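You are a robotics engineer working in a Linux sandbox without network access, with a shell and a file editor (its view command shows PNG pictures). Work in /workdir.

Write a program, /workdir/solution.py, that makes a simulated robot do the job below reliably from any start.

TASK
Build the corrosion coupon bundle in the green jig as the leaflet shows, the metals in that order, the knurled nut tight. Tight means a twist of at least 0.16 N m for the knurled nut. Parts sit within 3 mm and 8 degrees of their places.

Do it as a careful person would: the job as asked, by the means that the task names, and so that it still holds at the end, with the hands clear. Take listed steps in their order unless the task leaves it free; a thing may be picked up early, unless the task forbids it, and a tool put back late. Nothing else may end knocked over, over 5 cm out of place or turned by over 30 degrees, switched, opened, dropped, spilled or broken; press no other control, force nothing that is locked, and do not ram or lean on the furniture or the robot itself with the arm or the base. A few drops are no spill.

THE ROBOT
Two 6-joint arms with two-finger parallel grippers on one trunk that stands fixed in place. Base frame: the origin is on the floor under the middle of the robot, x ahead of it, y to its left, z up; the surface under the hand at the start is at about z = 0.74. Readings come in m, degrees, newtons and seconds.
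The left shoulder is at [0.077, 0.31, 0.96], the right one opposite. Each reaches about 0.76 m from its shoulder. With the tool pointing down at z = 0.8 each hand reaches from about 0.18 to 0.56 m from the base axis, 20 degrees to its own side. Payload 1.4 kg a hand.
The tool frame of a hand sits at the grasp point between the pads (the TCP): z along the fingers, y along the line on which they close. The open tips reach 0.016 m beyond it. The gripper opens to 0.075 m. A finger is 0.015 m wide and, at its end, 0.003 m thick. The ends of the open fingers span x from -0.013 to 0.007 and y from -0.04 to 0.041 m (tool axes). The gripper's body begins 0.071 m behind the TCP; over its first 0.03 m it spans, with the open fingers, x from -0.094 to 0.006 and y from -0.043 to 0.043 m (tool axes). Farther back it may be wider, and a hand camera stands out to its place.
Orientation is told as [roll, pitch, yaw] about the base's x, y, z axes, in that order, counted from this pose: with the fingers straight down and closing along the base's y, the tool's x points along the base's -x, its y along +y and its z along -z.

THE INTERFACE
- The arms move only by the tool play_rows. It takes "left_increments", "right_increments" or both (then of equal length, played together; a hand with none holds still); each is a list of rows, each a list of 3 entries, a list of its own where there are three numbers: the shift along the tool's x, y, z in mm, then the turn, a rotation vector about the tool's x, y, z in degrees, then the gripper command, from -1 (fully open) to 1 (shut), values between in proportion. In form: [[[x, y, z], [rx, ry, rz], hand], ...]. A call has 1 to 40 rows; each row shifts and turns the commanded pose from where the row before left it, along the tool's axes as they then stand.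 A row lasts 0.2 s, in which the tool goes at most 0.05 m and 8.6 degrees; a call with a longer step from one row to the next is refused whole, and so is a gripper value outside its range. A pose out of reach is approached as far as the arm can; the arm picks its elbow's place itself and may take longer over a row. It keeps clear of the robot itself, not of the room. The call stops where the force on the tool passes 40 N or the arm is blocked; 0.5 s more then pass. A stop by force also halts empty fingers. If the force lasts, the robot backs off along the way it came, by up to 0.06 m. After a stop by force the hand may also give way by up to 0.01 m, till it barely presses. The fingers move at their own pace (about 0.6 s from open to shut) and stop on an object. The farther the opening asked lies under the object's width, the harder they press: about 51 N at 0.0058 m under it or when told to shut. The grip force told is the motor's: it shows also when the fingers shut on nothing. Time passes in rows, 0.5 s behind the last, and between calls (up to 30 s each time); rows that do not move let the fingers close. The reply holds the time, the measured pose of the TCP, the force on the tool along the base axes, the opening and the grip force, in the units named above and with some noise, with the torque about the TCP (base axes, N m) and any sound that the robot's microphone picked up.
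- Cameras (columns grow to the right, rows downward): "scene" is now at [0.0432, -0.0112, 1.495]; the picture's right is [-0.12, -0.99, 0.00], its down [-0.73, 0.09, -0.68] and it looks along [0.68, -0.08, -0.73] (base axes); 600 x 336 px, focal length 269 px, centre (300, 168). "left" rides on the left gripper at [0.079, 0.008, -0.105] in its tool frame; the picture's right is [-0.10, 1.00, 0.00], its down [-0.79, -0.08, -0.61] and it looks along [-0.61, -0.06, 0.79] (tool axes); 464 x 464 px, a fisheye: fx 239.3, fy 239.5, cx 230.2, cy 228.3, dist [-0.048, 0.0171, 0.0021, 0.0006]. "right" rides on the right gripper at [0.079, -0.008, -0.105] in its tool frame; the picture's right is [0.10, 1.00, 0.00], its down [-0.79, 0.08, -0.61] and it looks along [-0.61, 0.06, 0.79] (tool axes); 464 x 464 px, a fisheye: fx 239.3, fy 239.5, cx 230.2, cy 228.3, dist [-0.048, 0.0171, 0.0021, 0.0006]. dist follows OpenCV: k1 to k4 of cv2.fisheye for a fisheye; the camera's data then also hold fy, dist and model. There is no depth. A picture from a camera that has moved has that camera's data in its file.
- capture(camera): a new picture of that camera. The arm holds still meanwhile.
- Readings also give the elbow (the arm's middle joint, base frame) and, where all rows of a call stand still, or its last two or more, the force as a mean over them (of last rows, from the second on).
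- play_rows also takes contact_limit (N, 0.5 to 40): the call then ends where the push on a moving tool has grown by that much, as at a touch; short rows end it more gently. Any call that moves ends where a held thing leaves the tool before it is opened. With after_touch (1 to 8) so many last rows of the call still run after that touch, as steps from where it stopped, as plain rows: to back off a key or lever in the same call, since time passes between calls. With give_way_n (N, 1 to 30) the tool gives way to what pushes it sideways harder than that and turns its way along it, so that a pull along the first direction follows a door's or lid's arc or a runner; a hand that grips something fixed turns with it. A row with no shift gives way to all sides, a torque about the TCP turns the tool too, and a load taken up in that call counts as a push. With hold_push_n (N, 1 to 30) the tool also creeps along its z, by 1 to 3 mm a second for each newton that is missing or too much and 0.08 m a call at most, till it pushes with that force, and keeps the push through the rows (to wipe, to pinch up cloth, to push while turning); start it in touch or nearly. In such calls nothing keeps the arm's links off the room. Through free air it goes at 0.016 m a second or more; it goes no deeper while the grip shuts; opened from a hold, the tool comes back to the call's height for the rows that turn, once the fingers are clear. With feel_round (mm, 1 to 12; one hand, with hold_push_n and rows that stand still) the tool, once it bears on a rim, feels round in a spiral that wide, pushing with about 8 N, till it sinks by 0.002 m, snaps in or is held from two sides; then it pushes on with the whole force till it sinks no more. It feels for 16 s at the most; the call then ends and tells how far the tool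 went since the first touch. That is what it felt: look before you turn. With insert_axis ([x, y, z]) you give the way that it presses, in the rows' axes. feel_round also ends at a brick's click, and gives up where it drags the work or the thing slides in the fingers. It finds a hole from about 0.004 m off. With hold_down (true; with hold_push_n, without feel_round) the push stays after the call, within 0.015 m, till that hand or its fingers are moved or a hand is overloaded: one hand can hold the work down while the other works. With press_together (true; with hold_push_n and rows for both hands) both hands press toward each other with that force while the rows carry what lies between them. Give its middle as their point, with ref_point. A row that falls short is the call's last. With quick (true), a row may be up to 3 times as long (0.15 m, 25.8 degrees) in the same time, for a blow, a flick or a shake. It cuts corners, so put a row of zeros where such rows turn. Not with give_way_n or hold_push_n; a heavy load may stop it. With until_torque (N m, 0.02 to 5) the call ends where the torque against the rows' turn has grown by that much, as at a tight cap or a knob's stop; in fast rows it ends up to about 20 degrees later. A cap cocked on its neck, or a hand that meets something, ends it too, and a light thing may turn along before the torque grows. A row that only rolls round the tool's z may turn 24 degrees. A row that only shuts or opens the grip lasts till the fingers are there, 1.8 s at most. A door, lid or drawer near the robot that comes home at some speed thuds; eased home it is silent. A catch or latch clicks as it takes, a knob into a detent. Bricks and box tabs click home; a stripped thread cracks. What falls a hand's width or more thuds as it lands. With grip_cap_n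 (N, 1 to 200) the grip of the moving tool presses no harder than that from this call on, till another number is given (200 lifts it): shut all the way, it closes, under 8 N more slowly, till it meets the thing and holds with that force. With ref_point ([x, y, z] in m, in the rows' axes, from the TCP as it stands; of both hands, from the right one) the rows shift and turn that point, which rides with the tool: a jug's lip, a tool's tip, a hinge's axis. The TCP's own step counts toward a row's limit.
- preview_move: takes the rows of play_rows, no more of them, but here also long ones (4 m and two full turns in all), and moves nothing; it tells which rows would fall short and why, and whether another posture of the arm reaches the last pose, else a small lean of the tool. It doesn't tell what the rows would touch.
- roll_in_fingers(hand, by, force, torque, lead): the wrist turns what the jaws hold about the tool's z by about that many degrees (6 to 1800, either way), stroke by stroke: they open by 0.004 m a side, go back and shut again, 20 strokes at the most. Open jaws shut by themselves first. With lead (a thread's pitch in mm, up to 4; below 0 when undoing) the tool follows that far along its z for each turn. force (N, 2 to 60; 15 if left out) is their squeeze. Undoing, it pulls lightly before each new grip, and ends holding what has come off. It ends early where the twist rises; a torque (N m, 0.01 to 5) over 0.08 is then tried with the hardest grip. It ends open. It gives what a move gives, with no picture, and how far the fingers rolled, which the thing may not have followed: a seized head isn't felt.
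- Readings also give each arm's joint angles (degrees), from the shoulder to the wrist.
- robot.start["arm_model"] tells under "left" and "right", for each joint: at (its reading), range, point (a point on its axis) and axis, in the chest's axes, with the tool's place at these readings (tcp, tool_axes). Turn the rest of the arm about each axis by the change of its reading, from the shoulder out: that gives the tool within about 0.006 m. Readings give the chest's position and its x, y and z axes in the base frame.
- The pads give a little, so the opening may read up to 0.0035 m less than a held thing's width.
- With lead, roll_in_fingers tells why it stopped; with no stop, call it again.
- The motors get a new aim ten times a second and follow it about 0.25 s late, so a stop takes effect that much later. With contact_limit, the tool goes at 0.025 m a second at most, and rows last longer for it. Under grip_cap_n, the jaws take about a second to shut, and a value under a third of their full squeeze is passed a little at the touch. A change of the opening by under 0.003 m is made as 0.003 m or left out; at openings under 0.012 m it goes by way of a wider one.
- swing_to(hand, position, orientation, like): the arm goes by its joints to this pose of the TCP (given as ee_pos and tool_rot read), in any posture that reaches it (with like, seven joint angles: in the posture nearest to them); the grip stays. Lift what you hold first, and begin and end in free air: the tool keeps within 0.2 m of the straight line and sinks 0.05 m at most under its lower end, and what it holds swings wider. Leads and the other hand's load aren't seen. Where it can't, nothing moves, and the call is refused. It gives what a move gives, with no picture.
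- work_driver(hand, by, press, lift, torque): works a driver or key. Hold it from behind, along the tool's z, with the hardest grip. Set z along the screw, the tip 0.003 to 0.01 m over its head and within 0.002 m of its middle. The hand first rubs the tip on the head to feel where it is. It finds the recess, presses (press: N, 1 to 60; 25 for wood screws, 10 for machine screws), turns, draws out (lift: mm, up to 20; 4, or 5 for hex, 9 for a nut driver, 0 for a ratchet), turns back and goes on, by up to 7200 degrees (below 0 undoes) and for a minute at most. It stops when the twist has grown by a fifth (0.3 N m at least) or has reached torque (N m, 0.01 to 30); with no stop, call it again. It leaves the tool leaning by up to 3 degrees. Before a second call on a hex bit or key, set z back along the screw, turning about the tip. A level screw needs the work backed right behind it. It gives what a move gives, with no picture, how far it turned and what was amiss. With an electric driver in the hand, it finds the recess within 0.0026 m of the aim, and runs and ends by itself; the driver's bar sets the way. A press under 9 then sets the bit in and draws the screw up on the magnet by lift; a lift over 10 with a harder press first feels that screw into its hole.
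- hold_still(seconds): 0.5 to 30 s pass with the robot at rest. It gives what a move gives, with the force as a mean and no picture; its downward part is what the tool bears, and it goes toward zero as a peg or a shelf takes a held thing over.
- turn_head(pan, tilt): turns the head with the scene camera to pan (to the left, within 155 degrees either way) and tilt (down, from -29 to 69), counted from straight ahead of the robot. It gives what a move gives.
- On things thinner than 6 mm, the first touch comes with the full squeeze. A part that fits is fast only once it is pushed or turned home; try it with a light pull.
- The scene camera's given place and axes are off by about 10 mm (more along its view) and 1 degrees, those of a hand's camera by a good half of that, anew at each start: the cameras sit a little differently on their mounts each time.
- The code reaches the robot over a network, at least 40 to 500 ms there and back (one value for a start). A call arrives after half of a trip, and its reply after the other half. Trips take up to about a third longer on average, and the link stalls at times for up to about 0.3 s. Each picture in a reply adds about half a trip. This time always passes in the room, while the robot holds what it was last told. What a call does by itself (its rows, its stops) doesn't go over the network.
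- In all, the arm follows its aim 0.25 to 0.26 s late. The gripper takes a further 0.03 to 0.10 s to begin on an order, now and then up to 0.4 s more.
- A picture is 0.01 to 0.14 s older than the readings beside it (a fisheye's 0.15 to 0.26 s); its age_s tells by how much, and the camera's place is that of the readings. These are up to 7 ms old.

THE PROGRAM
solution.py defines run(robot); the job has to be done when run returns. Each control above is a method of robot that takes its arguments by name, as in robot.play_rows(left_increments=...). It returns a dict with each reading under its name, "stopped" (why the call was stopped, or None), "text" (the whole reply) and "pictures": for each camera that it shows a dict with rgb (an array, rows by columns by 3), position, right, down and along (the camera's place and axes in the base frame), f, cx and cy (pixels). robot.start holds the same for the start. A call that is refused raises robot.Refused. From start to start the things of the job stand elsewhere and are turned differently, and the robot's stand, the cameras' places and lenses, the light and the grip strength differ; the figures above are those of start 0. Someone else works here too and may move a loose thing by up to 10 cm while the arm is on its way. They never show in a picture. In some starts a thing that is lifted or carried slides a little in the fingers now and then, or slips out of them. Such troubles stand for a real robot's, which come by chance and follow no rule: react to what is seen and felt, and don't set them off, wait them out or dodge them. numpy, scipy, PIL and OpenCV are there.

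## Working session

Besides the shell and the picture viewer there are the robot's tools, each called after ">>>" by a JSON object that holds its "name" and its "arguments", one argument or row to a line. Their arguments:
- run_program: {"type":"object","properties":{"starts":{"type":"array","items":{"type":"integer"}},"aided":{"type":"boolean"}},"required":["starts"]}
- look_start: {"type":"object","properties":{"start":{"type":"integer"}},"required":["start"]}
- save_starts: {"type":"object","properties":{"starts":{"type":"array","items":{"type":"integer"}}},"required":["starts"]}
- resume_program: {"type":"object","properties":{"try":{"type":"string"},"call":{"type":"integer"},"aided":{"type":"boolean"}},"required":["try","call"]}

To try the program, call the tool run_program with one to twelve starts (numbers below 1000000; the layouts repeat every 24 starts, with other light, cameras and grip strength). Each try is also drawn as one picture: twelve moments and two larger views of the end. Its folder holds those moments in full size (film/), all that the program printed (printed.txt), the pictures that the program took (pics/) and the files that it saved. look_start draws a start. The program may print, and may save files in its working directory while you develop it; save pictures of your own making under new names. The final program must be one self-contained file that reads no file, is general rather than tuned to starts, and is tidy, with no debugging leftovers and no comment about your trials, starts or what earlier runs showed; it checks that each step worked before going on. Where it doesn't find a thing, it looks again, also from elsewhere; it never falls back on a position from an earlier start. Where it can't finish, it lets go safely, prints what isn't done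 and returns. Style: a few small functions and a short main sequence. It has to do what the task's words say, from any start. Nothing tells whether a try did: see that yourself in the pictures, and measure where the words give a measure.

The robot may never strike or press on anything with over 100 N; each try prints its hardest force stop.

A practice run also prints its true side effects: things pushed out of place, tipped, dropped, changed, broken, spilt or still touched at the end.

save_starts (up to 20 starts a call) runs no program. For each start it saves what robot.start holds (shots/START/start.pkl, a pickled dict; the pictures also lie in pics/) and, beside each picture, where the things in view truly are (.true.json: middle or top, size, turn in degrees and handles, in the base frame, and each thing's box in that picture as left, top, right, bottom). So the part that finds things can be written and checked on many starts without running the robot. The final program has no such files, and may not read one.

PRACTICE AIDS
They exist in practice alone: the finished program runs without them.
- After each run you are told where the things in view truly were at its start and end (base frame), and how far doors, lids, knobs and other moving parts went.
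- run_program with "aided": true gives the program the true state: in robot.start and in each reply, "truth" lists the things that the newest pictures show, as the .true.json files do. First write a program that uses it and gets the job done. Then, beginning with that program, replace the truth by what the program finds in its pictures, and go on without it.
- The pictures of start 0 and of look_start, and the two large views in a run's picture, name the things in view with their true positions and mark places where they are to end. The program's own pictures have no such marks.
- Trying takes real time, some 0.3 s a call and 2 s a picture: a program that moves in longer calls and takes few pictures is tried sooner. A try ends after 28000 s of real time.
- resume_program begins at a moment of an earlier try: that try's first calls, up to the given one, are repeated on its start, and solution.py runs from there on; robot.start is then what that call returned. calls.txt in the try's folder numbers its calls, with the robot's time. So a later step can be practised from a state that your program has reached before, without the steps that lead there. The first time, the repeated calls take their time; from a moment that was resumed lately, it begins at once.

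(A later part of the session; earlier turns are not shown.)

```bash
cd /workdir && cat src/p4_parts.py
```

```text
# ---------------------------------------------------------------- the parts
# A part's frame has its origin in the middle of its underside and z along its hole.

def prism_outline(corners, bottom, top, eye, spacing):
    edges = [loop(corners, top, spacing)]
    for a, b in zip(corners, np.roll(corners, -1, 0)):
        if unit(np.array([b[1] - a[1], a[0] - b[0]])) @ (eye[:2] - a) > 0.3 * np.linalg.norm(eye):
            edges.append(line([*a, bottom], [*b, bottom], int(np.linalg.norm(b - a) / spacing) + 1, 0.15))
    return np.vstack(edges)


class Part:
    """P is where it is. The fingers close across its span, along its y, their tips above its underside and behind its hole.

    It stands if it is upright on the table or in its place on a rack.
    Spreads of a pose are in mm along and mrad about the part's own axes; leeway is the one for searches.
    """
    tips, behind, two_sided, steady = 0.0, 5 * MM, False, 30 * DEG
    stands, astray, missed_at, lost_at = True, False, (), None

    def __init__(self, place, yaw=0.0, name=None):
        self.P, self.name = upright(place, yaw), name or self.name

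    def middle(self, P=None):
        return apply(self.P if P is None else P, UP * self.height / 2)

    def misses(self, P):
        """How often it has been missed at about this pose."""
        return sum(np.linalg.norm(self.middle(P) - place) < 10 * MM for place in self.missed_at)

    def racked(self):
        return self.stands and any(np.linalg.norm(self.P[:3, 3] - place) < 4 * MM for place in PEGS + [ROD_STAND])

    def rest_at(self, P):
        """Take a pose as found, and make it exact where the part is about level or a round part lies on its side."""
        middle, R, self.stands = self.middle(P), P[:3, :3], False
        if self.two_sided and R[2, 2] < 0:
            R = R @ turn([np.pi, 0, 0])
        if R[2, 2] > 0.96 and np.ptp(self.hull() @ R[2]) < self.height + 3 * MM:
            R, foot = turn(UP * yaw_of(R)), middle - UP * self.height / 2
            for place in [foot * [1, 1, 0]] + {"plate": PEGS, "rod": [ROD_STAND]}.get(self.kind, []):
                if np.linalg.norm(foot - place) < 3.5 * MM:
                    middle[2], self.stands = place[2] + self.height / 2, True
        elif self.kind != "plate":
            across = unit(np.cross(UP, R[:, 2]))
            R = np.c_[across, np.cross(R[:, 2], across), R[:, 2]]
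        self.P = pose(R, middle - self.middle(pose(R)))

    def seen_from(self, view, P):
        return self.outline(apply(inv(P), view.T[:3, 3]))

    def shade(self, views, P):
        """The colour of the part, if it is at P, in logarithms and against that of the table."""
        spots = apply(P, self.inside())
        return np.median([np.log(np.median(view.sample(view.pixels(spots)), 0) + 10) - np.log(np.median(view.rgb[view.free > 0], 0) + 10)
                          for view in views], 0)

    def likeness(self, views, P):
        """From 0 to 1, how well the colour at P matches the one that this part had at first."""
        off = self.shade(views, P) - self.colour
        return 1 / (1 + (off.mean() / 0.8) ** 2 + (off.std() / 0.15) ** 2)

    def fit(self, views, P, spread, reaches=(5, 3, 2, 2)):
        """Refine a pose within spread; also tells the share of the outline that then lies on edges."""
        shots = [(view, lambda x, edges=self.seen_from(view, P): placed(P @ nudged(np.eye(4), x), edges)) for view in views]
        x, _, share = fit_edges(shots, np.array(spread) * MM, reaches=reaches, faint=2.5)
        if len(views) == 1: note("fit", self.name, round(share, 2), x / MM)  #DEV
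        if len(views) == 1: keep(None, views[0], shots[0][1](x))  #DEV
        return P @ nudged(np.eye(4), x), share


class Ring(Part):
    kind, leeway = "ring", np.array([4, 4, 4, 150, 150, 0])

    def outline(self, eye):
        radius, front = self.span / 2, np.arctan2(eye[1], eye[0])
        ends = UP * self.height, UP * self.collar
        near, far, bore = (*ends, ends[0]) if eye[2] > self.height / 2 else (*ends[::-1], 0 * UP)
        return np.vstack([arc(near, radius, 32), arc(bore, self.hole / 2, 16), arc(far, radius, 12, front, 2.6),
                          flanks(near + (far - near) / 4, far, radius, eye, 3)])

    def inside(self):
        return arc(UP * (self.height + self.collar) / 2, (self.span + self.hole) / 4, 12)[:, 0]

    def rests(self):
        lying = [turn(UP * yaw) @ turn([0, np.pi / 2, 0]) for yaw in np.arange(0, 360, 30) * DEG]
        return [np.eye(3)] * 2 + (lying[:6] if self.two_sided else lying + [turn([np.pi, 0, 0])] * 2)

    def hull(self):
        return np.vstack([arc(UP * z, self.span / 2, 16)[:, 0] for z in (0, self.height)])

    def pinches(self):
        """Ways to hold it: the point between the pads, the line on which they close, the span there and a cost."""
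        ways = [(UP * (self.height + self.collar) / 2, heading(a * DEG), self.span, 0) for a in range(0, 360, 15)]
        return ways + [(UP * self.height / 2, side * UP, self.height, 0) for side in (-1, 1)]


class Spacer(Ring):
    name, span, hole, height, collar, two_sided = "spacer", 14 * MM, 6.6 * MM, 8 * MM, 0.0, True


class Nut(Ring):
    name, span, hole, height, collar, behind = "knurled nut", 26 * MM, 6.1 * MM, 13 * MM, 4 * MM, 7.5 * MM


class Plate(Part):
    kind, leeway = "plate", np.array([4, 4, 4, 150, 150, 150])
    span, height, tips, two_sided, steady = 51 * MM, 3 * MM, -2.5 * MM, True, 50 * DEG

    def outline(self, eye):
        return np.vstack([prism_outline(PLATE, 0, self.height, eye, 2 * MM), arc(UP * self.height, 3.3 * MM, 14)])

    def inside(self):
        return [(x * MM, y * MM, 1.5 * MM) for x in (-7, 0, 7) for y in (-18, -10, 10, 18)]

    def rests(self):
        slopes = [np.eye(3)] + [turn(heading(a * DEG) * 0.5) for a in (0, 90, 180, 270)]
        return [turn(UP * yaw) @ slope for yaw in np.arange(0, 180, 20) * DEG for slope in slopes]

    def hull(self):
        return np.vstack([np.c_[PLATE, np.full(4, z)] for z in (0, self.height)] + [loop(PLATE, 0, 4 * MM)[:, 0]])

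    def pinches(self):
        ways = [(x, 0, a, self.span, abs(x) * 2) for x in (0, -6, 6) for a in (90, 270)]
        ways += [(0, y, a, 25.4 * MM, 10 + abs(y)) for y in (0, -8, 8, -16, 16) for a in (0, 180)]
        return [(np.array([x, y, 1.5]) * MM, heading(a * DEG), span, cost) for x, y, a, span, cost in ways]


class Rod(Part):
    kind, leeway = "rod", np.array([1.5, 3, 10, 60, 50, 0])
    name, span, height, tips, steady = "tie rod", 6 * MM, 94 * MM, 72 * MM, 2 * DEG

    def outline(self, eye):
        head = loop(POCKET * 0.955, 12 * MM, 1.2 * MM)
        behind = unit(head[:, 0, :2]) @ unit(eye[:2]) < -0.88
        edges = [head[~behind], flanks(UP * 0.02, UP * 0.09, self.span / 2, eye, 16)]
        if eye[2] < 0.6 * np.linalg.norm(eye) + 0.02:
            front = np.arctan2(eye[1], eye[0])
            edges = [edges[1], flanks(UP * 0.002, UP * 0.01, 7 * MM, eye, 6), arc(UP * self.height, 2.5 * MM, 4, front, 2.6)]
            edges += [arc(UP * z, 7 * MM, 8, front, 2.4) for z in (0, 12 * MM)]
        return np.vstack(edges)

    def inside(self):
        return np.linspace(UP * 0.005, UP * 0.09, 12)

    def rests(self):
        standing = [turn(UP * yaw) for yaw in np.arange(0, 360, 70) * DEG]
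        return standing + [turn(UP * yaw) @ turn([0, 93 * DEG, 0]) for yaw in np.arange(0, 360, 8) * DEG]

    def hull(self):
        return np.vstack([arc(UP * z, self.span / 2 if z > 0.012 else 7 * MM, 4, np.pi / 4)[:, 0] for z in np.linspace(0, self.height, 20)])

    def pinches(self):
        return [(UP * z * MM, heading(a * DEG), self.span, abs(z - 68) / 2) for z in (68, 53, 82, 38, 24) for a in range(0, 360, 12)]


class RodTip(Part):
    """The free end of the rod that stands in the jig; its origin is on the end face."""
    name = "rod tip"

    def outline(self, eye):
        back = np.arctan2(-eye[1], -eye[0])
        return np.vstack([arc([0, 0, 0], 2 * MM, 8, back, 2.4), flanks(-UP * 0.012, -UP * 0.0015, 3 * MM, eye, 8)])


def flattened(view, centre, half, z):
    """The picture laid on the level z, one pixel to the millimetre: colours, where they are known, and the places."""
    steps = np.arange(-half, half + MM / 2, MM)
    places = np.stack(np.broadcast_arrays(centre[0] + steps[:, None], centre[1] + steps, z), -1)
    uv = view.pixels(places)
    return np.log(view.sample(uv) + 10), view.shows(uv), places


def around(image, radius, n=12):
    """The image as seen radius pixels away in each of n directions."""
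    moves = [np.float32([[1, 0, x], [0, 1, y]]) for x, y, _ in arc([0, 0, 0], radius, n)[:, 0]]
    return np.array([cv2.warpAffine(image, move, image.shape[::-1], borderMode=cv2.BORDER_REPLICATE) for move in moves])


def bare_table(colours, known):
    """The wide plain areas of a flattened picture."""
    smooth = cv2.GaussianBlur(colours, (0, 0), 1.0)
    slope = np.hypot(*(np.abs(cv2.Sobel(smooth, cv2.CV_32F, k, 1 - k)).max(2) for k in (0, 1))) / 8
    plain = cv2.erode(((slope < 0.018) & known).astype(np.uint8), np.ones((5, 5)))
    _, labels, stats, _ = cv2.connectedComponentsWithStats(plain, connectivity=4)
    room = cv2.distanceTransform(plain, cv2.DIST_L2, 3)
    return np.isin(labels, [k for k in np.unique(labels[room > 22]) if stats[k, 4] > 3000])


def rings_in(view, ring, kit):
    """The spacers, or nuts, that stand on the table in this view."""
    colours, known, places = flattened(view, view.T[:3, 3] + 0.1 * view.T[:3, 2], 0.28, ring.height)
    light = cv2.GaussianBlur(colours.mean(2), (0, 0), 0.8)
    radius = ring.span / 2 / MM
    rim = around(light, (radius + 3.3) / 2)
    hole = np.sort(rim, 0)[1] - light
    if ring is Nut:
        yellow = cv2.GaussianBlur(colours[..., :2].mean(2) - colours[..., 2], (0, 0), 1.5)
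        face = np.maximum(*(around(image, radius - 4).min(0) - np.sort(around(image, radius + 10), 0)[-3] for image in (yellow, light)))
        score = 2 * np.minimum(hole, face)
    else:
        score = np.minimum(hole, 4 * (rim.mean(0) - np.median(around(light, radius + 3), 0)))
    table = around(bare_table(colours, known).astype(np.float32), radius + 16, 16).mean(0)
    seen = around(known.astype(np.float32), radius).min(0) > 0.5
    by_the_kit = (np.abs(places[..., 0]) < 0.07) & (np.abs(places[..., 1] - 0.05) < 0.35)
    score[~seen | ((table < 0.2) & ~by_the_kit)] = 0
    peaks = (score == cv2.dilate(score, np.ones((13, 13)))) & (score > 0.12)
    rings = [ring(place * [1, 1, 0]) for place in places[peaks] if not kit.covers(place)]
    rings = [part for part in rings if kit.in_sight(part, view.T[:3, 3])]
    for part in rings:
        part.P, part.share = part.fit([view], part.P, (2, 2, 0.5, 1, 1, 1), (2, 2))
    return [part for part in rings if part.share > 0.62]
```

```bash
cd /workdir && cat src/p4b_search.py src/p6_nut.py src/dev.py
```

```text
# ---------------------------------------------------------------- a part that has gone astray

RANDOM = np.random.default_rng(0)


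def changes(view, old):
    """From 0 to 1, how much each pixel differs from an earlier view from about the same place."""
    uv = old.pixels(view.on_level(np.indices(view.free.shape)[::-1].transpose(1, 2, 0), 0.01))
    now, then = (cv2.GaussianBlur(np.log(rgb + 20), (0, 0), 0.8) for rgb in (view.rgb, old.sample(uv)))
    known = cv2.erode(view.free * old.shows(uv), np.ones((5, 5))) > 0
    then += np.median((now - then)[known], 0)
    excess = np.maximum(now - cv2.dilate(then, None), cv2.erode(then, None) - now).max(2)
    return cv2.dilate(cv2.erode(np.clip(excess / 0.06 - 0.5, 0, 1) * known, None), np.ones((7, 7)))


def changed_places(views, changed, near):
    """Clusters of points over the table that look changed in most of the views; those by near come first."""
    steps = np.arange(-0.4, 0.4, 0.005)
    points = np.stack(np.meshgrid(near[0] + steps, near[1] + steps, np.r_[0.002:0.04:0.006, 0.05:0.1:0.012]), -1).reshape(-1, 3)
    points = points[np.abs(points[:, 0]) < TABLE_DEPTH / 2]
    votes, voters = np.zeros((2, len(points)))
    for view, change in zip(views, changed):
        uv = view.pixels(points)
        weight = view.shows(uv) / np.maximum(np.linalg.norm(points - view.T[:3, 3], axis=1) / 0.3, 1) ** 3
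        votes, voters = votes + weight * view.sample(uv, change), voters + weight
    score = votes / (voters + 0.4)
    points, score = points[score > 0.45], score[score > 0.45]
    score -= np.linalg.norm(points - near * [1, 1, 0], axis=1) + 2 * points[:, 2]
    while len(points):
        close = np.linalg.norm((points - points[score.argmax()])[:, :2], axis=1) < 0.025
        yield points[close][np.argsort(-score[close])[:150]]
        points, score = points[~close], score[~close]


def best_near(views, maps, part, P, spread, shifts=((0, 0, 0),), tries=400):
    """Of random poses round P (spread as in Part.fit) the one that suits the edge maps best, and its score."""
    nudges = RANDOM.normal(size=(tries, 2, 3)) * np.reshape(spread, (2, 3)) * MM * RANDOM.random((tries, 1, 1)) * 1.6
    nudges = (nudges @ P[:3, :3].T).reshape(tries, 6)
    nudges[:, :3] += RANDOM.choice(shifts, tries)
    middle = part.middle(P)
    scores = sum(on_edges(view, edges, placed(P, part.seen_from(view, P)[::2]), middle, nudges) for view, edges in zip(views, maps))
    x = nudges[scores.argmax()]
    return scores.max() / (len(views) + 0.3), pose(turn(x[3:]), middle + x[:3]) @ shifted(P, -middle)


def likely_poses(views, coarse, fine, kit, part, cluster):
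    """The few poses of a part, about a cluster of points, that suit the edge maps best."""
    poses = []
    for R in part.rests():
        P = pose(R, -part.middle(pose(R)))
        shifts = np.maximum(cluster, [-np.inf, -np.inf, -apply(P, part.hull())[:, 2].min()])
        poses.append(best_near(views, coarse, part, shifted(P, shifts.mean(0)), part.leeway * 0.8, shifts - shifts.mean(0)))
    for maps, width, kept in ((coarse, 1, 20), (fine, 0.8, 16), (fine, 0.6, 12), (fine, 0.5, 8), (fine, 0.3, 5), (fine, 0.15, 3)):
        poses = sorted((scored for scored in poses if not kit.explains(part, scored[1])), key=lambda scored: -scored[0])[:kept]
        poses = [best_near(views, maps, part, P, part.leeway * width) for _, P in poses]
    return poses


def nearest(views, place):
    """The numbers of the four nearest views that show a place."""
    showing = [k for k, view in enumerate(views) if view.shows(view.pixels(place))]
    return sorted(showing, key=lambda k: np.linalg.norm(views[k].T[:3, 3] - place))[:4]


def stray_pose(views, kit, part, near, least):
    """A score and the pose in which a part, lost near a place, has come to lie; the pose is None if none scores least."""
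    changed = [changes(*pair) for pair in zip(views, kit.first_views)]
    coarse, fine = ([edge_maps(view, blur, change) + 0.2 * cv2.GaussianBlur(change, (0, 0), blur)
                     for view, change in zip(views, changed)] for blur in (2.5, 1.0))
    best = (least, None)
    found = []  #DEV
    for cluster in islice(changed_places(views, changed, near), 60):
        chosen = nearest(views, cluster.mean(0))
        showing, *maps = ([column[k] for k in chosen] for column in (views, coarse, fine))
        for score, P in likely_poses(showing, *maps, kit, part, cluster):
            P, share = part.fit(showing, P, (2, 2, 2, 80, 80, 80), (3, 2, 2))
            afloat = kit.afloat(part, P)
            score *= part.likeness(showing, P) / min(1 + (afloat / (6 * MM)) ** 4, 2.5)
            score *= 0.75 ** part.misses(P)
            if share > 0.4 and afloat > -3.5 * MM and not kit.explains(part, P):
                found.append((score, share, len(chosen), P, afloat / MM))  #DEV
                best = max(best, (score * share, P), key=lambda scored: scored[0])
        if best[0] > 0.42:
            break
    FOUND[:] = found  #DEV
    return best


def fit_in_place(views, part):
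    return part.fit([views[k] for k in nearest(views, part.middle())], part.P, (1.5, 1.5, 1, 10, 10, 20), (3, 2, 2))


def whereabouts(views, kit, part, near):
    """Like stray_pose, but the part may also still be where it last rested."""
    old, share = fit_in_place(views, part)
    still = share > 0.62 and not kit.explains(part, old)
    score, P = stray_pose(views, kit, part, near, 0.11 + 0.25 * still / max(1, part.misses(part.P)))
    note("STILL", part.name, round(share, 2))  #DEV
    note("SEARCH", *["%.2f %s" % (f[0] * f[1], np.round(part.middle(f[3]) / MM)) for f in sorted(FOUND, key=lambda f: -f[0] * f[1])[:7:2]])  #DEV
    return score, old if P is None and still else P


def lay_down(kit, part, P):
    """Take a found pose as the part's, raised where it would else be sunk in what bears it."""
    part.rest_at(P)
    if not part.stands:
        part.P = shifted(part.P, UP * np.clip(-kit.afloat(part, part.P), 0, 2.5 * MM))


# ---------------------------------------------------------------- the nut

TWIST = 0.26


class Stroke:
    """A clockwise turn of a hand about the rod, after a run-up. It learns how the joints lag along its way."""
    KNOTS = [2, 6, 10, 14, 18]

    def __init__(self, arms, nut):
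        self.nut = nut
        for self.lean in np.arange(12, 31, 3) * DEG:
            ways = [(arm, [yaw for yaw in arm.bearing(0 * UP) + np.arange(-65, 66, 5) * DEG if arm.reaches(self.hand(yaw, 0.01))])
                    for arm in arms]
            self.arm, yaws = max(ways, key=lambda way: len(way[1]))
            if len(yaws) > 22:
                break
        if len(yaws) < 10:
            raise Trouble("no arm can turn the nut")
        self.yaws = np.linspace(yaws[-1], yaws[0], 19)
        self.lags, self.passes, self.idle_twists, self.at = np.zeros((5, 6)), np.zeros(5), [], 2
        note("stroke", self.arm.side, np.degrees([self.lean, yaws[-1], yaws[0]]))  #DEV

    def hand(self, yaw, rise):
        return grasp(self.nut, UP * (THREAD_START - self.lean / (12 * DEG) * MM + rise), yaw, self.lean)

    def joints(self, rise):
        """The joints along the stroke, and the commands for them on the way there and on the way back."""
        joints = [self.arm.home]
        for yaw in self.yaws[::-1]:
            joints.append(self.arm.solve(self.hand(yaw, rise), joints[-1], MARGIN / 2)[0])
        joints = np.array(joints[:0:-1])
        slack = np.clip(np.gradient(joints, axis=0) / (0.3 * DEG), -1, 1) * FRICTION
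        lags = np.transpose([np.interp(range(19), self.KNOTS, lag) for lag in self.lags.T])
        return joints, joints + slack - lags, joints - slack

    def go(self, knot, rise, learn=True, **options):
        """Go on to a knot, or back to the first; False if the robot broke the move off."""
        joints, forth, _ = self.joints(rise)
        aims = forth[self.at + 1:self.KNOTS[knot] + 1] if knot else [*self.joints(rise + 3 * MM)[2][self.at:0:-1], *forth[:3]]
        done = self.arm.play(list(aims), 0.02, **options)
        self.at = np.abs(joints - self.arm.q).sum(1).argmin()
        if done and learn:
            self.passes[knot] += 1
            self.lags[knot] += (self.arm.q - joints[self.KNOTS[knot]]) / min(self.passes[knot], 3)
        self.error = (self.arm.T - self.hand(self.yaws[self.KNOTS[knot]], rise))[:3, 3]
        note("knot", knot, done, self.error / MM, "twist", self.twist(), "push", self.arm.push, "width", round(self.arm.width / MM, 1))  #DEV
        return done

    def twist(self):
        return self.arm.reply[self.arm.side + "_moment"][2]

    def rehearse(self):
        """Run through the stroke in free air, to learn its lags and the twist that the joints' friction feigns."""
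        self.arm.opening = self.nut.span + 0.024
        self.arm.move(self.hand(self.yaws[2], 0.03))
        self.arm.look()
        for rise in (0.014, 0.007):
            for knot in range(5):
                self.go(knot, rise)
                self.idle_twists.append(self.twist())
                if knot % 2 == 0:
                    self.arm.look()

    def take_hold(self):
        """Go back and grip the nut; returns the rise at which the hand then bears down on it a little."""
        for _ in range(4):
            if self.go(0, 0) and np.abs(self.error).max() < 2 * MM:
                break
        self.arm.set_opening(0)
        if not self.arm.grips(self.nut.span):
            raise Trouble("the nut is not on the rod")
        return min(self.error[2], 0) - 1.5 * MM

    def tighten(self, rise):
        """Turn on in small steps till the twist is reached; returns the highest twist."""
        forth, idle, most = self.joints(rise)[1], np.mean(self.idle_twists[:2] + self.idle_twists[5:7]), 0.0
        for k in np.arange(2.4, 7.3, 0.4):
            self.arm.play([np.array([np.interp(k, range(19), aim) for aim in forth.T])], rest=3)
            most, self.at = max(most, self.twist() - idle), int(k)
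            note("tighten", round(k, 1), round(self.twist() - idle, 2), round(idle, 2), round(self.arm.width / MM, 1), self.arm.push)  #DEV
            if most > TWIST or not self.arm.grips(self.nut.span):
                break
        return most


def screw_down(arms, kit):
    """Turn the nut down stroke by stroke and tighten it."""
    nut = kit.built[-1]
    stroke = Stroke(arms, nut)
    arm = use(stroke.arm, arms)
    stroke.rehearse()
    seated, tries = False, 0
    for _ in range(60):
        rise, twist = stroke.take_hold(), 0.0
        if seated:
            twist = stroke.tighten(rise)
            seated = twist > 0.1
            tries += seated
        else:
            seated = not stroke.go(4, rise, False, until_torque=0.1)
        arm.set_opening(nut.span + 0.018)
        if twist > TWIST - 0.02 * (tries - 1) or tries == 4:
            break
    arm.shift(UP * 0.03, 0.01, rest=2)
    view = arm.look()
    P, share = nut.fit([view], upright(UP * NUT_SEAT), (1, 1, 1, 5, 5, 1))
    note("NUT", twist, P[:3, 3] / MM, share, truth_of(arm, P))  #DEV
    top, seen = kit.built[-2].fit([view], upright(kit.built[-2].P[2, 3] * UP), (1, 1, 1, 5, 5, 50))  #DEV
    note("TOP", top[:3, 3] / MM, yaw_of(top) / DEG, seen)  #DEV
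    if twist < 0.2:
        raise Trouble("the nut did not come tight")
    if share < 0.5 or P[2, 3] > NUT_SEAT + 2.5 * MM:
        raise Trouble("the nut is not seen to sit on the end plate")


# ---------------------------------------------------------------- the job

def prepare(robot, arms, kit):
    """Find the kit, calibrate the hands and take stock; returns the parts in the leaflet's order."""
    for arm in arms:
        arm.go_home()
    find_kit(robot, arms, kit)
    for arm in arms:
        for reach in (0.26, 0.3, 0.22):
            arm.move(arm.over_table(reach, 0.32, 0.13, 20, 0), 0.13)
            if arm.calibrate():
                break
        else:
            raise Trouble(f"the {arm.side} camera does not show the fingers")
    views = kit.first_views = survey(arms, LOOKOUTS)
    coupons = name_coupons(views)
    rod, ends = Rod(ROD_STAND), [Plate(peg, np.pi / 2, "end plate") for peg in END_PLATE_PEGS]
    for part in [rod, *ends, *coupons.values()]:
        enlist(kit, part, views)
    take_stock(views, kit)
    return [rod, ends[0], Spacer, *(part for metal in ORDER for part in (coupons[metal], Spacer)), ends[1], Nut]


def clear_hands(arms, kit):
    """Put down what is still held and take both arms away."""
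    for arm in arms:
        try:
            if arm.held:
                put_down(use(arm, arms), kit)
            arm.set_opening(max(arm.opening, min(arm.width + 0.012, WIDE)))
            arm.go_home()
        except (Trouble, arm.robot.Refused) as trouble:
            print("Hands not clear:", trouble)


def run(robot):
    kit = Kit()
    arms = [Arm(robot, side, kit) for side in ("left", "right")]
    try:
        steps = prepare(robot, arms, kit)
        for wanted in steps:
            checkpoint(arms, kit, steps, wanted)  #DEV
            fit_part(arms, kit, wanted)
        checkpoint(arms, kit, steps, None)  #DEV
        if not DEV_NUT: raise Trouble("dev stop")  #DEV
        screw_down(arms, kit)
        print("The bundle is built and the nut is tight.")
    except (Trouble, robot.Refused) as trouble:
        note("TROUBLE", trouble)  #DEV
        print(f"Not done: {trouble}. Built in so far: {', '.join(part.name for part in kit.built) or 'nothing'}.")
    clear_hands(arms, kit)


import pickle, os, sys, time, traceback
np.set_printoptions(precision=1, suppress=True, linewidth=200)
LOG, KEPT, NOTES = [], [], []
DEV_NUT = True
FOUND = []


def truth_of(arm, P):
    things = LOG[-1][2].get("truth") or []
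    if not things: return ""
    jig = JIG_TRUE
    for t in things:
        if t["name"] == "tie rod" and not JIG_TRUE and t["centre"][2] < 0.792: JIG_TRUE.extend([0.505, round((t["centre"][1] + 0.125) / 0.05) * 0.05, 0.74])
    if not JIG_TRUE: return ""
    t = min(things, key=lambda t: np.linalg.norm(np.array(t["centre"]) - jig - apply(P, UP * t["size"][2] / 2)))
    return "true-est %s %s tilt %s" % (t["name"][:5], (np.array(t["centre"]) - jig - apply(P, UP * t["size"][2] / 2)) / MM, t.get("tilt"))
JIG_TRUE = []


def note(*a):
    NOTES.append(f"[{len(LOG) - 1}] " + " ".join(str(x) for x in a))
    if os.environ.get("ECHO"):
        print(NOTES[-1])


def keep(arm, view, outline=None):
    n = len(LOG) - 1
    if arm is None:
        if KEPT: KEPT[-1]["outlines"].append(view.pixels(outline[:, 0]))
        return
    if not KEPT or KEPT[-1]["n"] != n:
        KEPT.append(dict(n=n, side=arm.side, q=arm.q.copy(), width=arm.width, mount=arm.mount.copy(), outlines=[], frame=arm.chain.frame))
    KEPT[-1].update(T=view.T.copy(), free=np.packbits(view.free))
    if outline is not None:
        KEPT[-1]["outlines"].append(view.pixels(outline[:, 0]))


class Recorder:
    def __init__(s, robot):
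        s.robot, s.start, s.Refused = robot, robot.start, robot.Refused
        LOG.append(("start", {}, robot.start))

    def __getattr__(s, name):
        def call(**k):
            r = getattr(s.robot, name)(**k)
            LOG.append((name, k, r))
            return r
        return call


def dump():
    pickle.dump((LOG, KEPT), open("log.pkl", "wb"))
    open("notes.txt", "w").write("\n".join(NOTES) + "\n")


def recorded(f):
    def run(robot):
        t = time.time()
        try:
            f(Recorder(robot))
        except Exception:
            note(traceback.format_exc())
            print(traceback.format_exc()[-900:])
        finally:
            dump()
            print("calls", len(LOG), "real s", round(time.time() - t), "cpu", round(time.process_time()))
    return run


def freeze(o, seen):
    if isinstance(o, (Arm, Chain, Errors, Kit, Part)):
        if id(o) not in seen:
            seen[id(o)] = None
            seen[id(o)] = (type(o).__name__, {k: freeze(v, seen) for k, v in o.__dict__.items() if k not in ("robot", "reply", "first_views")})
        return {"__ref": id(o)}
    if isinstance(o, type): return {"__type": o.__name__}
    if isinstance(o, list): return [freeze(x, seen) for x in o]
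    return o


def checkpoint(*state):
    seen = {}
    root = freeze(list(state), seen)
    pickle.dump((root, seen), open(f"cp_{len(LOG) - 1}.pkl", "wb"))
    if not os.path.exists("first_views.pkl"):
        pickle.dump([dict(v.__dict__, rgb=v.rgb.astype(np.uint8)) for v in state[1].first_views], open("first_views.pkl", "wb"))
    note("CHECKPOINT", round([l for l in LOG if "t" in l[2]][-1][2]["t"]))
    open("notes.txt", "w").write("\n".join(NOTES) + "\n")


def restore(path, robot):
    root, seen = pickle.load(open(path, "rb"))
    objs = {k: object.__new__(globals()[v[0]]) for k, v in seen.items()}
    def thaw(o):
        if isinstance(o, dict) and "__ref" in o: return objs[o["__ref"]]
        if isinstance(o, dict) and "__type" in o: return globals()[o["__type"]]
        if isinstance(o, list): return [thaw(x) for x in o]
        return o
    for k, v in seen.items():
        objs[k].__dict__.update({n: thaw(x) for n, x in v[1].items()})
        if isinstance(objs[k], Arm): objs[k].robot = robot
        if isinstance(objs[k], Kit):
            objs[k].first_views = []
            objs[k].__dict__.setdefault("lost", [])
            for d in pickle.load(open("first_views.pkl", "rb")) if os.path.exists("first_views.pkl") else []:
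                view = object.__new__(View)
                view.__dict__.update(d, rgb=d["rgb"].astype(np.float32))
                objs[k].first_views.append(view)
    return thaw(root)
```

```bash
cd /workdir && cat src/p5_task.py
```

```text
# ---------------------------------------------------------------- finding things

ORDER = ["copper", "lead", "brass", "iron", "aluminium"]
LOOKOUTS = [(0.33, 0.22, 0.16, -10, 0), (0.43, 0.11, 0.17, -15, 0), (0.53, 0.02, 0.17, -45, 33), (0.55, 0.10, 0.17, -15, 27),
            (0.50, 0.26, 0.16, -30, 15), (0.57, 0.36, 0.17, 5, 25), (0.43, 0.42, 0.17, 10, 0)]
FAR_LOOKOUTS = [(0.63, 0.22, 0.16, 0, 42), (0.60, 0.48, 0.16, 25, 40), (0.36, 0.56, 0.16, 45, 10)]


def find_kit(robot, arms, kit):
    """Find the jig and racks with the head camera and make theirs the frame of both arms."""
    picture = robot.start["pictures"]["scene"]
    for pan in (0, -25, 25, None):
        view = View(picture)
        view.T[2, 3] -= TABLE_Z
        found = kit_in_scene(view, kit)
        if found is not None:
            for arm in arms:
                arm.chain.frame = inv(found) @ arm.chain.frame
            return
        if pan is not None:
            robot.turn_head(pan=pan, tilt=55)
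            picture = robot.capture(camera="scene")["pictures"]["scene"]
    raise Trouble("the jig was not found")


def use(arm, arms):
    """Send the other arm home, out of this one's way."""
    for other in arms:
        if other is not arm:
            other.go_home()
    return arm


def enlist(kit, part, views):
    part.colour = part.shade([views[k] for k in nearest(views, part.middle())], part.P)
    kit.loose.append(part)


def take_stock(views, kit):
    """Add the spacers and the nut to the known loose parts: what one view shows and the others bear out."""
    for view, ring in product(views, (Spacer, Nut)):
        for part in rings_in(view, ring, kit):
            if all(np.linalg.norm((part.P - known.P)[:2, 3]) > 12 * MM for known in kit.loose):
                others = [other for other in views if other is not view and kit.in_sight(part, other.T[:3, 3])]
                others = [others[k] for k in nearest(others, part.middle())[:2]]
                P, share = part.fit(others + [view], part.P, (1.5, 1.5, 0.3, 1, 1, 1), (2, 2))
                note("stock", part.name, part.P[:3, 3] / MM, len(others), round(share, 2))  #DEV
                if share > 0.6:
                    part.P = P
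                    enlist(kit, part, views)


def survey(arms, lookouts):
    """Look the table over from these places with either hand."""
    views = []
    for arm, lookout in product(arms, lookouts):
        arm.opening = WIDE
        use(arm, arms).move(arm.over_table(*lookout))
        views.append(arm.look())
    return views


def name_coupons(views):
    """Tell the metals on the pegs apart by their colours against the white rack."""
    colours = []
    for peg in COUPON_PEGS:
        metal = peg + np.array([(x, y, 3) for x in (-18, -10, 10, 18) for y in (-7, 0, 7)]) * MM
        rack = peg + np.array([(x, y, -10) for x in (-15, 0, 15) for y in (-29, 29)]) * MM
        colours.append(np.median([np.subtract(*(np.median(np.log(view.sample(view.pixels(spots)) + 10), 0) for spots in (metal, rack)))
                                  for view in views if view.shows(view.pixels(metal)).all()], 0))
    red, green, blue = np.transpose(colours)
    note("colours", (red - green) * 100, (green - blue) * 100, green * 100)  #DEV
    left, coupons = list(range(5)), {}
    for name, mark in (("copper", red - green), ("brass", green - blue), ("iron", -green), ("lead", -green), ("aluminium", green)):
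        best = max(left, key=lambda k: mark[k])
        left.remove(best)
        coupons[name] = Plate(COUPON_PEGS[best], np.pi / 2, name + " coupon")
    return coupons


def find_again(arm, kit, part, wide=False):
    """Look at a part from close by and bring its pose up to date; wide looks farther round it."""
    view, guesses = arm.look(), [part.P]
    kit.mask(view, part)
    spread = (0.7, 0.7, 0.7, 3, 3, 3) if not part.stands else (2, 2, 1.5, 1, 1, 1) if isinstance(part, Ring) else (1.5, 1.5, 0.3, 3, 3, 40)
    if (wide or isinstance(part, Ring)) and part.stands and not part.racked():
        around_it = (8, 8, 0, 0, 0, {Rod: 250, Plate: 80}.get(type(part), 0)) if wide else (2, 2, 2.5, 0, 0, 0)
        guesses += [best_near([view], [edge_maps(view, blur)], part, part.P, around_it, tries=3000)[1] for blur in (1, 1.5, 2.5)]
    fits = [part.fit([view], guess, spread) for guess in guesses if guess is part.P or not kit.explains(part, guess)]
    P, share = max(fits, key=lambda fit: fit[1] - 15 * np.linalg.norm((fit[0] - part.P)[:3, 3]))
    if share < 0.35 and not part.misses(part.P):
        note("GONE", part.name, part.P[:3, 3] / MM, share)  #DEV
        raise Mislaid(f"the {part.name} has gone")
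    if share > 0.4 and not (isinstance(part, Rod) and part.racked()):
        part.P = P


def seat_of(part, kit):
    return {Rod: POCKET_FLOOR, Nut: THREAD_START}.get(type(part), JIG_TOP + sum(below.height for below in kit.built[1:]))


def search(arms, kit, lost):
    """Look for a lost part, which may have fallen into its seat, and for neighbours that it has knocked away."""
    views, near = survey(arms, LOOKOUTS), lost.lost_at
    close = [part for part in kit.loose if np.linalg.norm((part.middle() - near)[:2]) < 0.1]
    note("NEIGHBOURS", [(part.name, round(fit_in_place(views, part)[1], 2)) for part in close])  #DEV
    missing = [lost] + [part for part in close if fit_in_place(views, part)[1] < 0.35]
    while missing:
        _, P, part = max(((*whereabouts(views, kit, part, near), part) for part in missing), key=lambda found: found[0])
        missing.remove(part)
        if P is not None:
            lay_down(kit, part, P)
            part.astray = True
            note("FOUND", part.name, part.middle() / MM, "axis", np.round(part.P[:3, 2] * 100), truth_of(None, part.P))  #DEV
            if part is lost:
                seated = part.P[2, 2] > 0.99 and np.linalg.norm(part.P[:3, 3] - UP * seat_of(part, kit)) < 3.5 * MM
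                kit.lost.remove(part)
                (kit.built if seated else kit.loose).append(part)


def look_further(arms, kit, wanted):
    """Look the whole table over; if that shows nothing new, search once more for what is lost."""
    known = len(kit.loose)
    take_stock(survey(arms, LOOKOUTS + FAR_LOOKOUTS), kit)
    lost = [part for part in kit.lost if wanted in (part, type(part))]
    if lost and len(kit.loose) == known:
        search(arms, kit, lost[-1])


# ---------------------------------------------------------------- planning a grasp

TIP = np.array([6.5, 0, 14.6]) * MM
PAD = np.array([(x, 0, z) for z in np.arange(0, 14.7, 0.4) for x in np.arange(-16, 6.6, 0.5)
                if z < min(13.45 + 0.175 * x, 18 + 1.1 * x)]) * MM
FINGER_ROOM = 5 * MM
STEEPEST = 33 * DEG

# The tool takes the part at T, closing on span; lands: with its tips on what the part rests on.
# It then holds it over the jig with the heading yaw or, if that is None, lays it on the free table.
# With a pull it only bears on the part at T and draws it that far.
Plan = namedtuple("Plan", "cost arm part T span lands yaw pull", defaults=[None] * 7)


def cheapest(*plans):
    return min((Plan(np.inf), *plans), key=lambda plan: plan.cost)


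def grasp(part, place, yaw, lean):
    """The tool's pose for holding a part that stands at this place."""
    R = tool_axes(yaw, lean)
    tips = max(part.tips, -place[2]) if part.tips else 0
    behind = part.behind - (0 if tips else lean / (10 * DEG) * MM)
    return pose(R, place + UP * tips - heading(yaw) * behind - R @ TIP)


def pinch(R, point, depth):
    """The pose with axes R at which the pads cover a point and reach that deep below it."""
    pad = PAD @ R.T
    return pose(R, point - pad[np.abs(pad[:, 2] - pad[:, 2].min() - depth) < 0.7 * MM].mean(0))


def mouth(part):
    """Where a part's origin is as it begins to enter the pocket or to go over the rod."""
    return UP * (JIG_TOP if isinstance(part, Rod) else ROD_TOP)


def crowding(kit, part, T, span):
    """The cost of the opened hand at T being near to anything but this part; infinite if it touches."""
    points = apply(T, hand_points(span + 2 * FINGER_ROOM))
    behind = points[np.linalg.norm(points - T[:3, 3], axis=1) > 0.05]
    free = min(kit.clearance(points, [part]), behind[:, 2].min())
    return np.inf if free < 0 else 5 * max(0, 6 - free / MM)


def blindness(arm, kit, part, T):
    return 0 if kit.in_sight(part, apply(shifted(T, UP * 0.012), arm.mount[:3, 3])) else 100


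def best_heading(arm, kit, part, place, yaws, lean, over=0.0):
    """Of these headings the one that suits the arm best, with its cost; the cost is infinite if none does."""
    best = (np.inf, None)
    for off, yaw in sorted((abs(wrap(yaw - arm.bearing(place))), wrap(yaw)) for yaw in yaws):
        cost, T = 0.08 * off / DEG, grasp(part, place, yaw, lean)
        if cost < best[0] and off < 115 * DEG and arm.reaches(shifted(T, UP * over)):
            cost += crowding(kit, part, T, part.span) + (0 if over else blindness(arm, kit, part, T))
            best = min(best, (cost, yaw), key=lambda costed: costed[0])
    return best


def plan_to_jig(arms, kit, part):
    """The best way for one arm to take a standing part and hold it over the jig."""
    best, place = Plan(np.inf), part.P[:3, 3]
    yaws = yaw_of(part.P) + np.array([0, np.pi]) if isinstance(part, Plate) else np.arange(-180, 180, 15) * DEG
    for lean, arm in product(np.arange(6 * DEG, STEEPEST + 0.01, 3 * DEG), arms):
        if lean / DEG > best.cost or not part.stands:
            break
        cost, yaw = best_heading(arm, kit, part, place, yaws, lean)
        if cost < np.inf:
            ends = {Plate: [0], Rod: yaw - yaw_of(part.P) + np.arange(6) * np.pi / 3}.get(type(part), yaws)
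            more, end = best_heading(arm, kit, part, mouth(part) + UP * 0.003, ends, lean, 0.015)
            lands = place[2] < 8 * MM and not isinstance(part, Rod)
            best = cheapest(best, Plan(lean / DEG + cost + more, arm, part, grasp(part, place, yaw, lean), part.span, lands, end))
    return best


def free_middle(arm, kit):
    """A free place of the table that both arms reach."""
    grid = [apply(arm.chain.frame, [x, y, TABLE_Z]) * [1, 1, 0] for x in (0.36, 0.33, 0.39) for y in np.arange(-0.12, 0.13, 0.03)]
    return max(grid, key=lambda p: min(kit.clearance(p + [[0, 0, 0.005], [-0.06, 0, 0.03]]), 0.06) - 0.1 * np.linalg.norm(p - grid[4]))


def landing(arm, kit, part, grip, span, place):
    """How to set a part, held by grip, upright at a place or else on its side: a cost and the tool's pose.

    A plate's length, and the axis of a part on its side, are to lie across the robot's way.
    """
    endwise = abs(grip[1, 2]) > 0.7
    for tilt, slack in ((0, part.steady), (-np.pi / 2, 15 * DEG), (np.pi / 2, 15 * DEG))[2 * endwise:]:
        wanted = wrap(np.arctan2(-grip[0, 2], -grip[2, 2]) + tilt, np.pi if part.two_sided else 2 * np.pi) * (not endwise)
        leans = [np.clip(wanted, -most, most) for most in np.array([66, 54, 42, 30, 18]) * DEG]
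        yaws = [-90, 90] if tilt and not endwise or isinstance(part, Plate) and span < part.span else [0]
        yaws += [] if tilt or isinstance(part, Plate) else [-45, 45, -90, 90, -135, 135]
        for lean, yaw in product((lean for lean in dict.fromkeys(leans) if abs(lean - wanted) < slack), yaws):
            T = pose(tool_axes(yaw * DEG, lean))
            hull = apply(T @ grip, part.hull())
            T[:3, 3] = place - [*hull[:, :2].mean(0), min(hull[:, 2].min(), apply(T, PAD)[:, 2].min())]
            if arm.reaches(T) and arm.reaches(shifted(T, UP * 0.03)) and crowding(kit, part, T, span) < 20:
                return (0.5 * abs(lean - wanted) + 1.5 * max(0, abs(lean) - 51 * DEG)) / DEG + 120 * bool(tilt), T
    return np.inf, None


def plan_to_middle(arms, kit, part):
    """The best way to take up a part, however it lies, and to set it right where both arms reach it."""
    ways = []
    for (point, closing, span, cost), arm, lean in product(part.pinches(), arms, np.arange(-42, 52, 3) * DEG):
        point, closing = apply(part.P, point), part.P[:3, :3] @ closing
        yaw, slope = np.arctan2(-closing[0], closing[1]), np.arcsin(closing[2])
        off = abs(wrap(yaw - arm.bearing(point)))
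        if abs(slope) < 27 * DEG and off < (115 if lean > 0 else 150) * DEG:
            cost += (abs(lean - 6 * DEG) + 1.5 * abs(slope) + 0.08 * off) / DEG
            ways.append((cost, arm, turn(heading(yaw) * slope) @ tool_axes(yaw, lean), point, span))
    best, middle = Plan(np.inf), free_middle(arms[0], kit)
    for cost, arm, R, point, span in sorted(ways, key=lambda way: way[0]):
        T = pinch(R, point, 4 * MM)
        if cost > best.cost or not arm.reaches(T):
            continue
        below = kit.drop(apply(T, np.vstack([hand_points(span + 2 * spare) for spare in (0, FINGER_ROOM)])), [part])
        if below < -3.6 * MM:
            continue
        lands = below < 5 * MM
        T = pinch(R, point, 4 * MM + below * lands)
        cost += crowding(kit, part, shifted(T, UP * 0.004 * lands), span) + blindness(arm, kit, part, T) + 8 * max(0, -below / MM - 2.5)
        if cost < best.cost:
            cost += landing(arm, kit, part, inv(T) @ part.P, span, middle)[0]
            best = cheapest(best, Plan(cost, arm, part, T, span, lands))
    return best


def plan_to_draw(arms, kit, part):
    """The best way to draw a part nearer, under the lower finger of the open hand rolled on its side."""
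    best, middle, hull = Plan(np.inf), part.middle(), apply(part.P, part.hull())
    for way, lean, off, side, arm in product((50, 30), range(54, 71, 4), range(-30, 31, 10), (-1, 1), arms):
        yaw, cost = arm.bearing(middle) + off * DEG, lean + 0.3 * abs(off) - way
        R, pull = tool_axes(yaw, lean * DEG, side * np.pi / 2), -heading(yaw) * way * MM
        rim = [*middle[:2], hull[:, 2].max()] + heading(yaw) * (((hull - middle) @ heading(yaw)).max() + 3 * MM)
        T = pose(R, rim - R @ [MM, side * (WIDE / 2 + 2.7 * MM), TIP[2]])
        if cost < best.cost and kit.clearance(np.vstack(np.linspace(hull, hull + pull, 6)[2:]), [part]) > 0.01 and arm.reaches(T, 0.7 * MARGIN):
            cost += max(crowding(kit, part, shifted(T, s * pull), WIDE - 2 * FINGER_ROOM) for s in (0, 0.5, 1))
            best = cheapest(best, Plan(cost + blindness(arm, kit, part, T), arm, part, T, pull=pull))
    return best


def best_plan(arms, kit, wanted):
    """A wanted part that has gone astray comes first; last, other strays that may cover it are cleared away."""
    parts = [part for part in kit.loose if wanted in (part, type(part))]
    strays = [part for part in kit.loose if part.astray]
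    choices = [*product(([part for part in strays if part in parts], parts), (plan_to_jig, plan_to_middle, plan_to_draw)),
               ([part for part in strays if part not in parts], plan_to_middle)]
    plans = (cheapest(*(planner(arms, kit, part) for part in group)) for group, planner in choices)
    return next((plan for plan in plans if plan.cost < np.inf), None)


# ---------------------------------------------------------------- handling

def come_over(kit, plan, height):
    """Bring the hand to rest that high over its planned place on the part; returns that place in the part's frame."""
    arm, part = plan.arm, plan.part
    hold = inv(part.P) @ plan.T
    arm.move(shifted(plan.T, UP * 0.05))
    find_again(arm, kit, part, wide=True)
    for _ in range(4):
        arm.settle(shifted(part.P @ hold, UP * height))
        find_again(arm, kit, part)
        note("hover", gap(arm.T, shifted(part.P @ hold, UP * height)) / MM)  #DEV
        if np.linalg.norm((arm.T - part.P @ hold)[:2, 3]) < 2 * MM:
            break
    return hold


def draw_nearer(kit, plan):
    arm, part = plan.arm, plan.part
    arm.opening = WIDE
    come_over(kit, plan, 0.01)
    arm.touch_down(0.02, arm.push)
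    note("bears", gap(arm.T, plan.T) / MM, arm.push)  #DEV
    arm.shift(plan.pull)
    note("drawn", gap(arm.T, plan.T) / MM, arm.push)  #DEV
    arm.shift(UP * 0.03, rest=2)
    part.P = shifted(part.P, plan.pull)
    find_again(arm, kit, part, wide=True)
    note("now", part.P[:3, 3] / MM, truth_of(arm, part.P))  #DEV


def pick_up(kit, plan):
    arm, part = plan.arm, plan.part
    rises = apply(part.P, part.hull())[:, 2].max() - apply(plan.T, PAD)[:, 2].min()
    wide = arm.opening = plan.span + 2 * FINGER_ROOM + 0.014 * (isinstance(part, Rod) and part.stands)
    hold = come_over(kit, plan, min(rises, 0.013) + 0.003)
    free_push = arm.push
    arm.shift((part.P @ hold - arm.T)[:3, 3] + UP * 0.002 * plan.lands, 0.003)
    if plan.lands:
        arm.touch_down(0.014, free_push)
    arm.set_opening(0)
    note("gripped", round(arm.width / MM, 1), arm.push, apply(arm.T, TIP) / MM, part.P[:3, 3] / MM)  #DEV
    if not arm.grips(plan.span):
        arm.set_opening(wide)
        raise Mislaid(f"the fingers missed the {part.name}")
    view = arm.look()
    P = shifted(part.P, UP * ((arm.T - part.P @ hold)[2, 3] - 0.9 * MM if plan.lands else 0.4 * MM))
    if part.stands:
        P = upright(P[:3, 3], yaw_of(arm.T @ pose(tool_axes(0, 0)) if isinstance(part, Ring) else P))
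    arm.held, arm.grip, arm.span = part, inv(arm.T) @ P, plan.span
    arm.grip[1, 3] -= part.middle(arm.grip)[1]
    if plan.yaw is not None:
        check_hold(arm, view, 0.1 if isinstance(part, Rod) and part.racked() else 1)
    kit.loose.remove(part)
    kit.pegs = [peg for peg in kit.pegs if np.linalg.norm(peg - part.P[:3, 3]) > 0.01]
    arm.shift(UP * 0.025)


def check_hold(arm, view, play=1.0):
    """Measure how the held part lies in the fingers; returns its pose."""
    across = 1.5 if isinstance(arm.held, Rod) else 0.1
    P, share = arm.held.fit([view], arm.T @ arm.grip, np.array([1.5, across, 0.1, 10, 10, 20]) * play)
    arm.grip = inv(arm.T) @ P
    note("hold", round(share, 2), arm.grip[:3, 3] / MM, truth_of(arm, P))  #DEV
    return P


def put_down(arm, kit):
    """Set the held part on the free table."""
    part = arm.held
    T = landing(arm, kit, part, arm.grip, arm.span, free_middle(arm, kit))[1]
    if T is None:
        raise Trouble(f"there is no way to put the {part.name} down")
    arm.move(shifted(T, UP * 0.035), CRUISE + 0.06 * isinstance(part, Rod))
    arm.look()
    arm.settle(shifted(T, UP * 0.012))
    arm.touch_down(0.03, arm.push)
    note("put down", gap(arm.T, T) / MM, arm.push, np.round((arm.T @ arm.grip)[:3, 2] * 100))  #DEV
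    P, arm.held = arm.T @ arm.grip, None
    lay_down(kit, part, upright(part.middle(P) * [1, 1, 0], yaw_of(P)) if abs(P[2, 2]) > 0.5 else P)
    part.astray, part.missed_at = not part.stands, ()
    kit.loose.append(part)
    arm.set_opening(min(arm.span + 0.024, WIDE))
    arm.shift(UP * 0.03)


def enter(arm, yaw):
    """Bring the held part some way into the pocket or onto the rod; where it is blocked again and again, vary the aim."""
    part, aim = arm.held, mouth(arm.held)
    turned = yaw + yaw_of(arm.T @ arm.grip) - yaw_of(arm.T @ pose(tool_axes(0, 0)))
    if not isinstance(part, Ring):
        turned -= wrap(turned, np.pi / 3 if isinstance(part, Rod) else np.pi)

    def hand_for(place):
        return upright(place, turned + twist) @ inv(arm.grip)

    for attempt in range(18):
        if attempt % 3 == 0:
            vary = (0, 1, -1, 0.5, 2, -2)[attempt // 3]
            twist = vary * 10 * DEG * isinstance(part, Rod)
            arm.move(hand_for(mouth(part) + UP * 0.022), 0 if attempt else CRUISE + max(0, part.tips - 0.02))
            view = arm.look()
            check_hold(arm, view)
            if not isinstance(part, Rod):
                P, share = RodTip(aim).fit([view], upright(mouth(part)), (1.5, 1.5, 0.1, 10, 10, 1), (4, 2, 2))
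                aim = (P[:3, 3] if share > 0.68 else mouth(part)) + heading(yaw) * vary * 1.4 * MM
        for rise in (0.0045 if attempt % 3 else 0.007, 0.0045, 0.0055):
            arm.settle(hand_for(aim + UP * rise))
            P = check_hold(arm, arm.look())
            note("over", (P[:3, 3] - aim) / MM, turn_of(P[:3, :3] @ turn(-UP * (turned + twist))) / MM)  #DEV
            if np.linalg.norm(P[:2, 3] - aim[:2]) < 1.2 * MM and P[2, 3] < aim[2] + 6.5 * MM:
                break
        free_push = arm.push
        arm.shift(aim - UP * 0.002 - P[:3, 3], 0.002)
        for _ in range(6):
            off = (arm.T @ arm.grip)[:3, 3] - aim
            if off[2] < -5.5 * MM or np.hypot(*off[:2]) > 3.2 * MM or arm.touch_down(0.002, free_push):
                break
        P = arm.T @ arm.grip
        note("entered", attempt, (P[:3, 3] - aim) / MM, arm.push)  #DEV
        if aim[2] - P[2, 3] > 4 * MM:
            return
        view = arm.look()
        P = arm.T @ arm.grip
        arm.grip = inv(arm.T) @ shifted(P, UP * 0.6 * (aim[2] - 0.6 * MM - P[2, 3]))
        P = check_hold(arm, view)
        note("BLOCKED", (P[:3, 3] - aim) / MM)  #DEV
    raise Trouble(f"the {part.name} would not go in")


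def build_in(arm, kit, yaw):
    """Put the held part in its place in the bundle and see that it is there."""
    part, seat = arm.held, seat_of(arm.held, kit)
    enter(arm, yaw)
    P, arm.held = arm.T @ arm.grip, None
    down, fingers = P[2, 3] - seat - 2 * MM, apply(arm.T, hand_points(part.span + 6 * MM))
    down = min([drop for drop in np.arange(0, down, 0.002) if kit.clearance(fingers - UP * drop, kit.built[:1]) < 2 * MM] + [down])
    if down > MM:
        arm.shift(-UP * down, 0.004, contact_limit=8)
    note("lowered", (arm.T @ arm.grip)[:3, 3] / MM, round((P[2, 3] - down - (arm.T @ arm.grip)[2, 3]) / MM, 1), round(seat / MM), arm.push)  #DEV
    arm.set_opening(part.span + 6 * MM)
    arm.shift(UP * (ROD_TOP + 0.014 - apply(arm.T, TIP)[2]), 0.012, rest=2)
    part.P, share = part.fit([arm.look()], upright(UP * seat, yaw_of(P)), (1, 1, 0.3, 5, 5, 50))
    note("SEATED", part.name, round(share, 2), truth_of(arm, part.P))  #DEV
    if share < (0.33 if isinstance(part, Plate) else 0.5):
        raise Mislaid(f"the {part.name} is not in its seat")
    kit.built.append(part)


def recover(arms, kit, arm, part):
    """Let go, back away and look for a part that was missed or lost."""
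    part.lost_at, arm.held = part.middle(arm.T @ arm.grip if arm.held else None), None
    part.missed_at += (part.middle(),)
    arm.set_opening(max(arm.opening, arm.width, part.span + 2 * FINGER_ROOM))
    arm.shift(UP * max(0.01, 0.13 - arm.T[2, 3]), 0.02, rest=2)
    kit.loose = [other for other in kit.loose if other is not part]
    kit.lost.append(part)
    search(arms, kit, part)


def carry_out(arms, kit, plan):
    note("DRAW" if plan.pull is not None else "FERRY" if plan.yaw is None else "PLAN", plan.part.name, plan.part.P[:3, 3] / MM, plan.arm.side, round(plan.cost), "lean/yaw/end", np.degrees([np.arccos(-plan.T[2, 2]), np.arctan2(plan.T[1, 2], plan.T[0, 2]), plan.yaw or 0]), round((plan.span or 0) / MM), plan.lands)  #DEV
    arm = use(plan.arm, arms)
    try:
        if plan.pull is not None:
            draw_nearer(kit, plan)
        elif plan.yaw is None:
            pick_up(kit, plan)
            put_down(arm, kit)
        else:
            pick_up(kit, plan)
            build_in(arm, kit, plan.yaw)
    except Mislaid:
        recover(arms, kit, arm, plan.part)


def fit_part(arms, kit, wanted):
    """Build in the wanted part, or of the wanted kind the one that is easiest to bring to the jig."""
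    built, looks = len(kit.built), 0
    for _ in range(18):
        plan = best_plan(arms, kit, wanted)
        if plan is not None:
            carry_out(arms, kit, plan)
        elif looks < 2:
            look_further(arms, kit, wanted)
            looks += 1
        else:
            raise Trouble(f"no {wanted.name} was found where the fingers can take it")
        if len(kit.built) > built:
            return
    raise Trouble(f"the {wanted.name} could not be brought to the jig")
```

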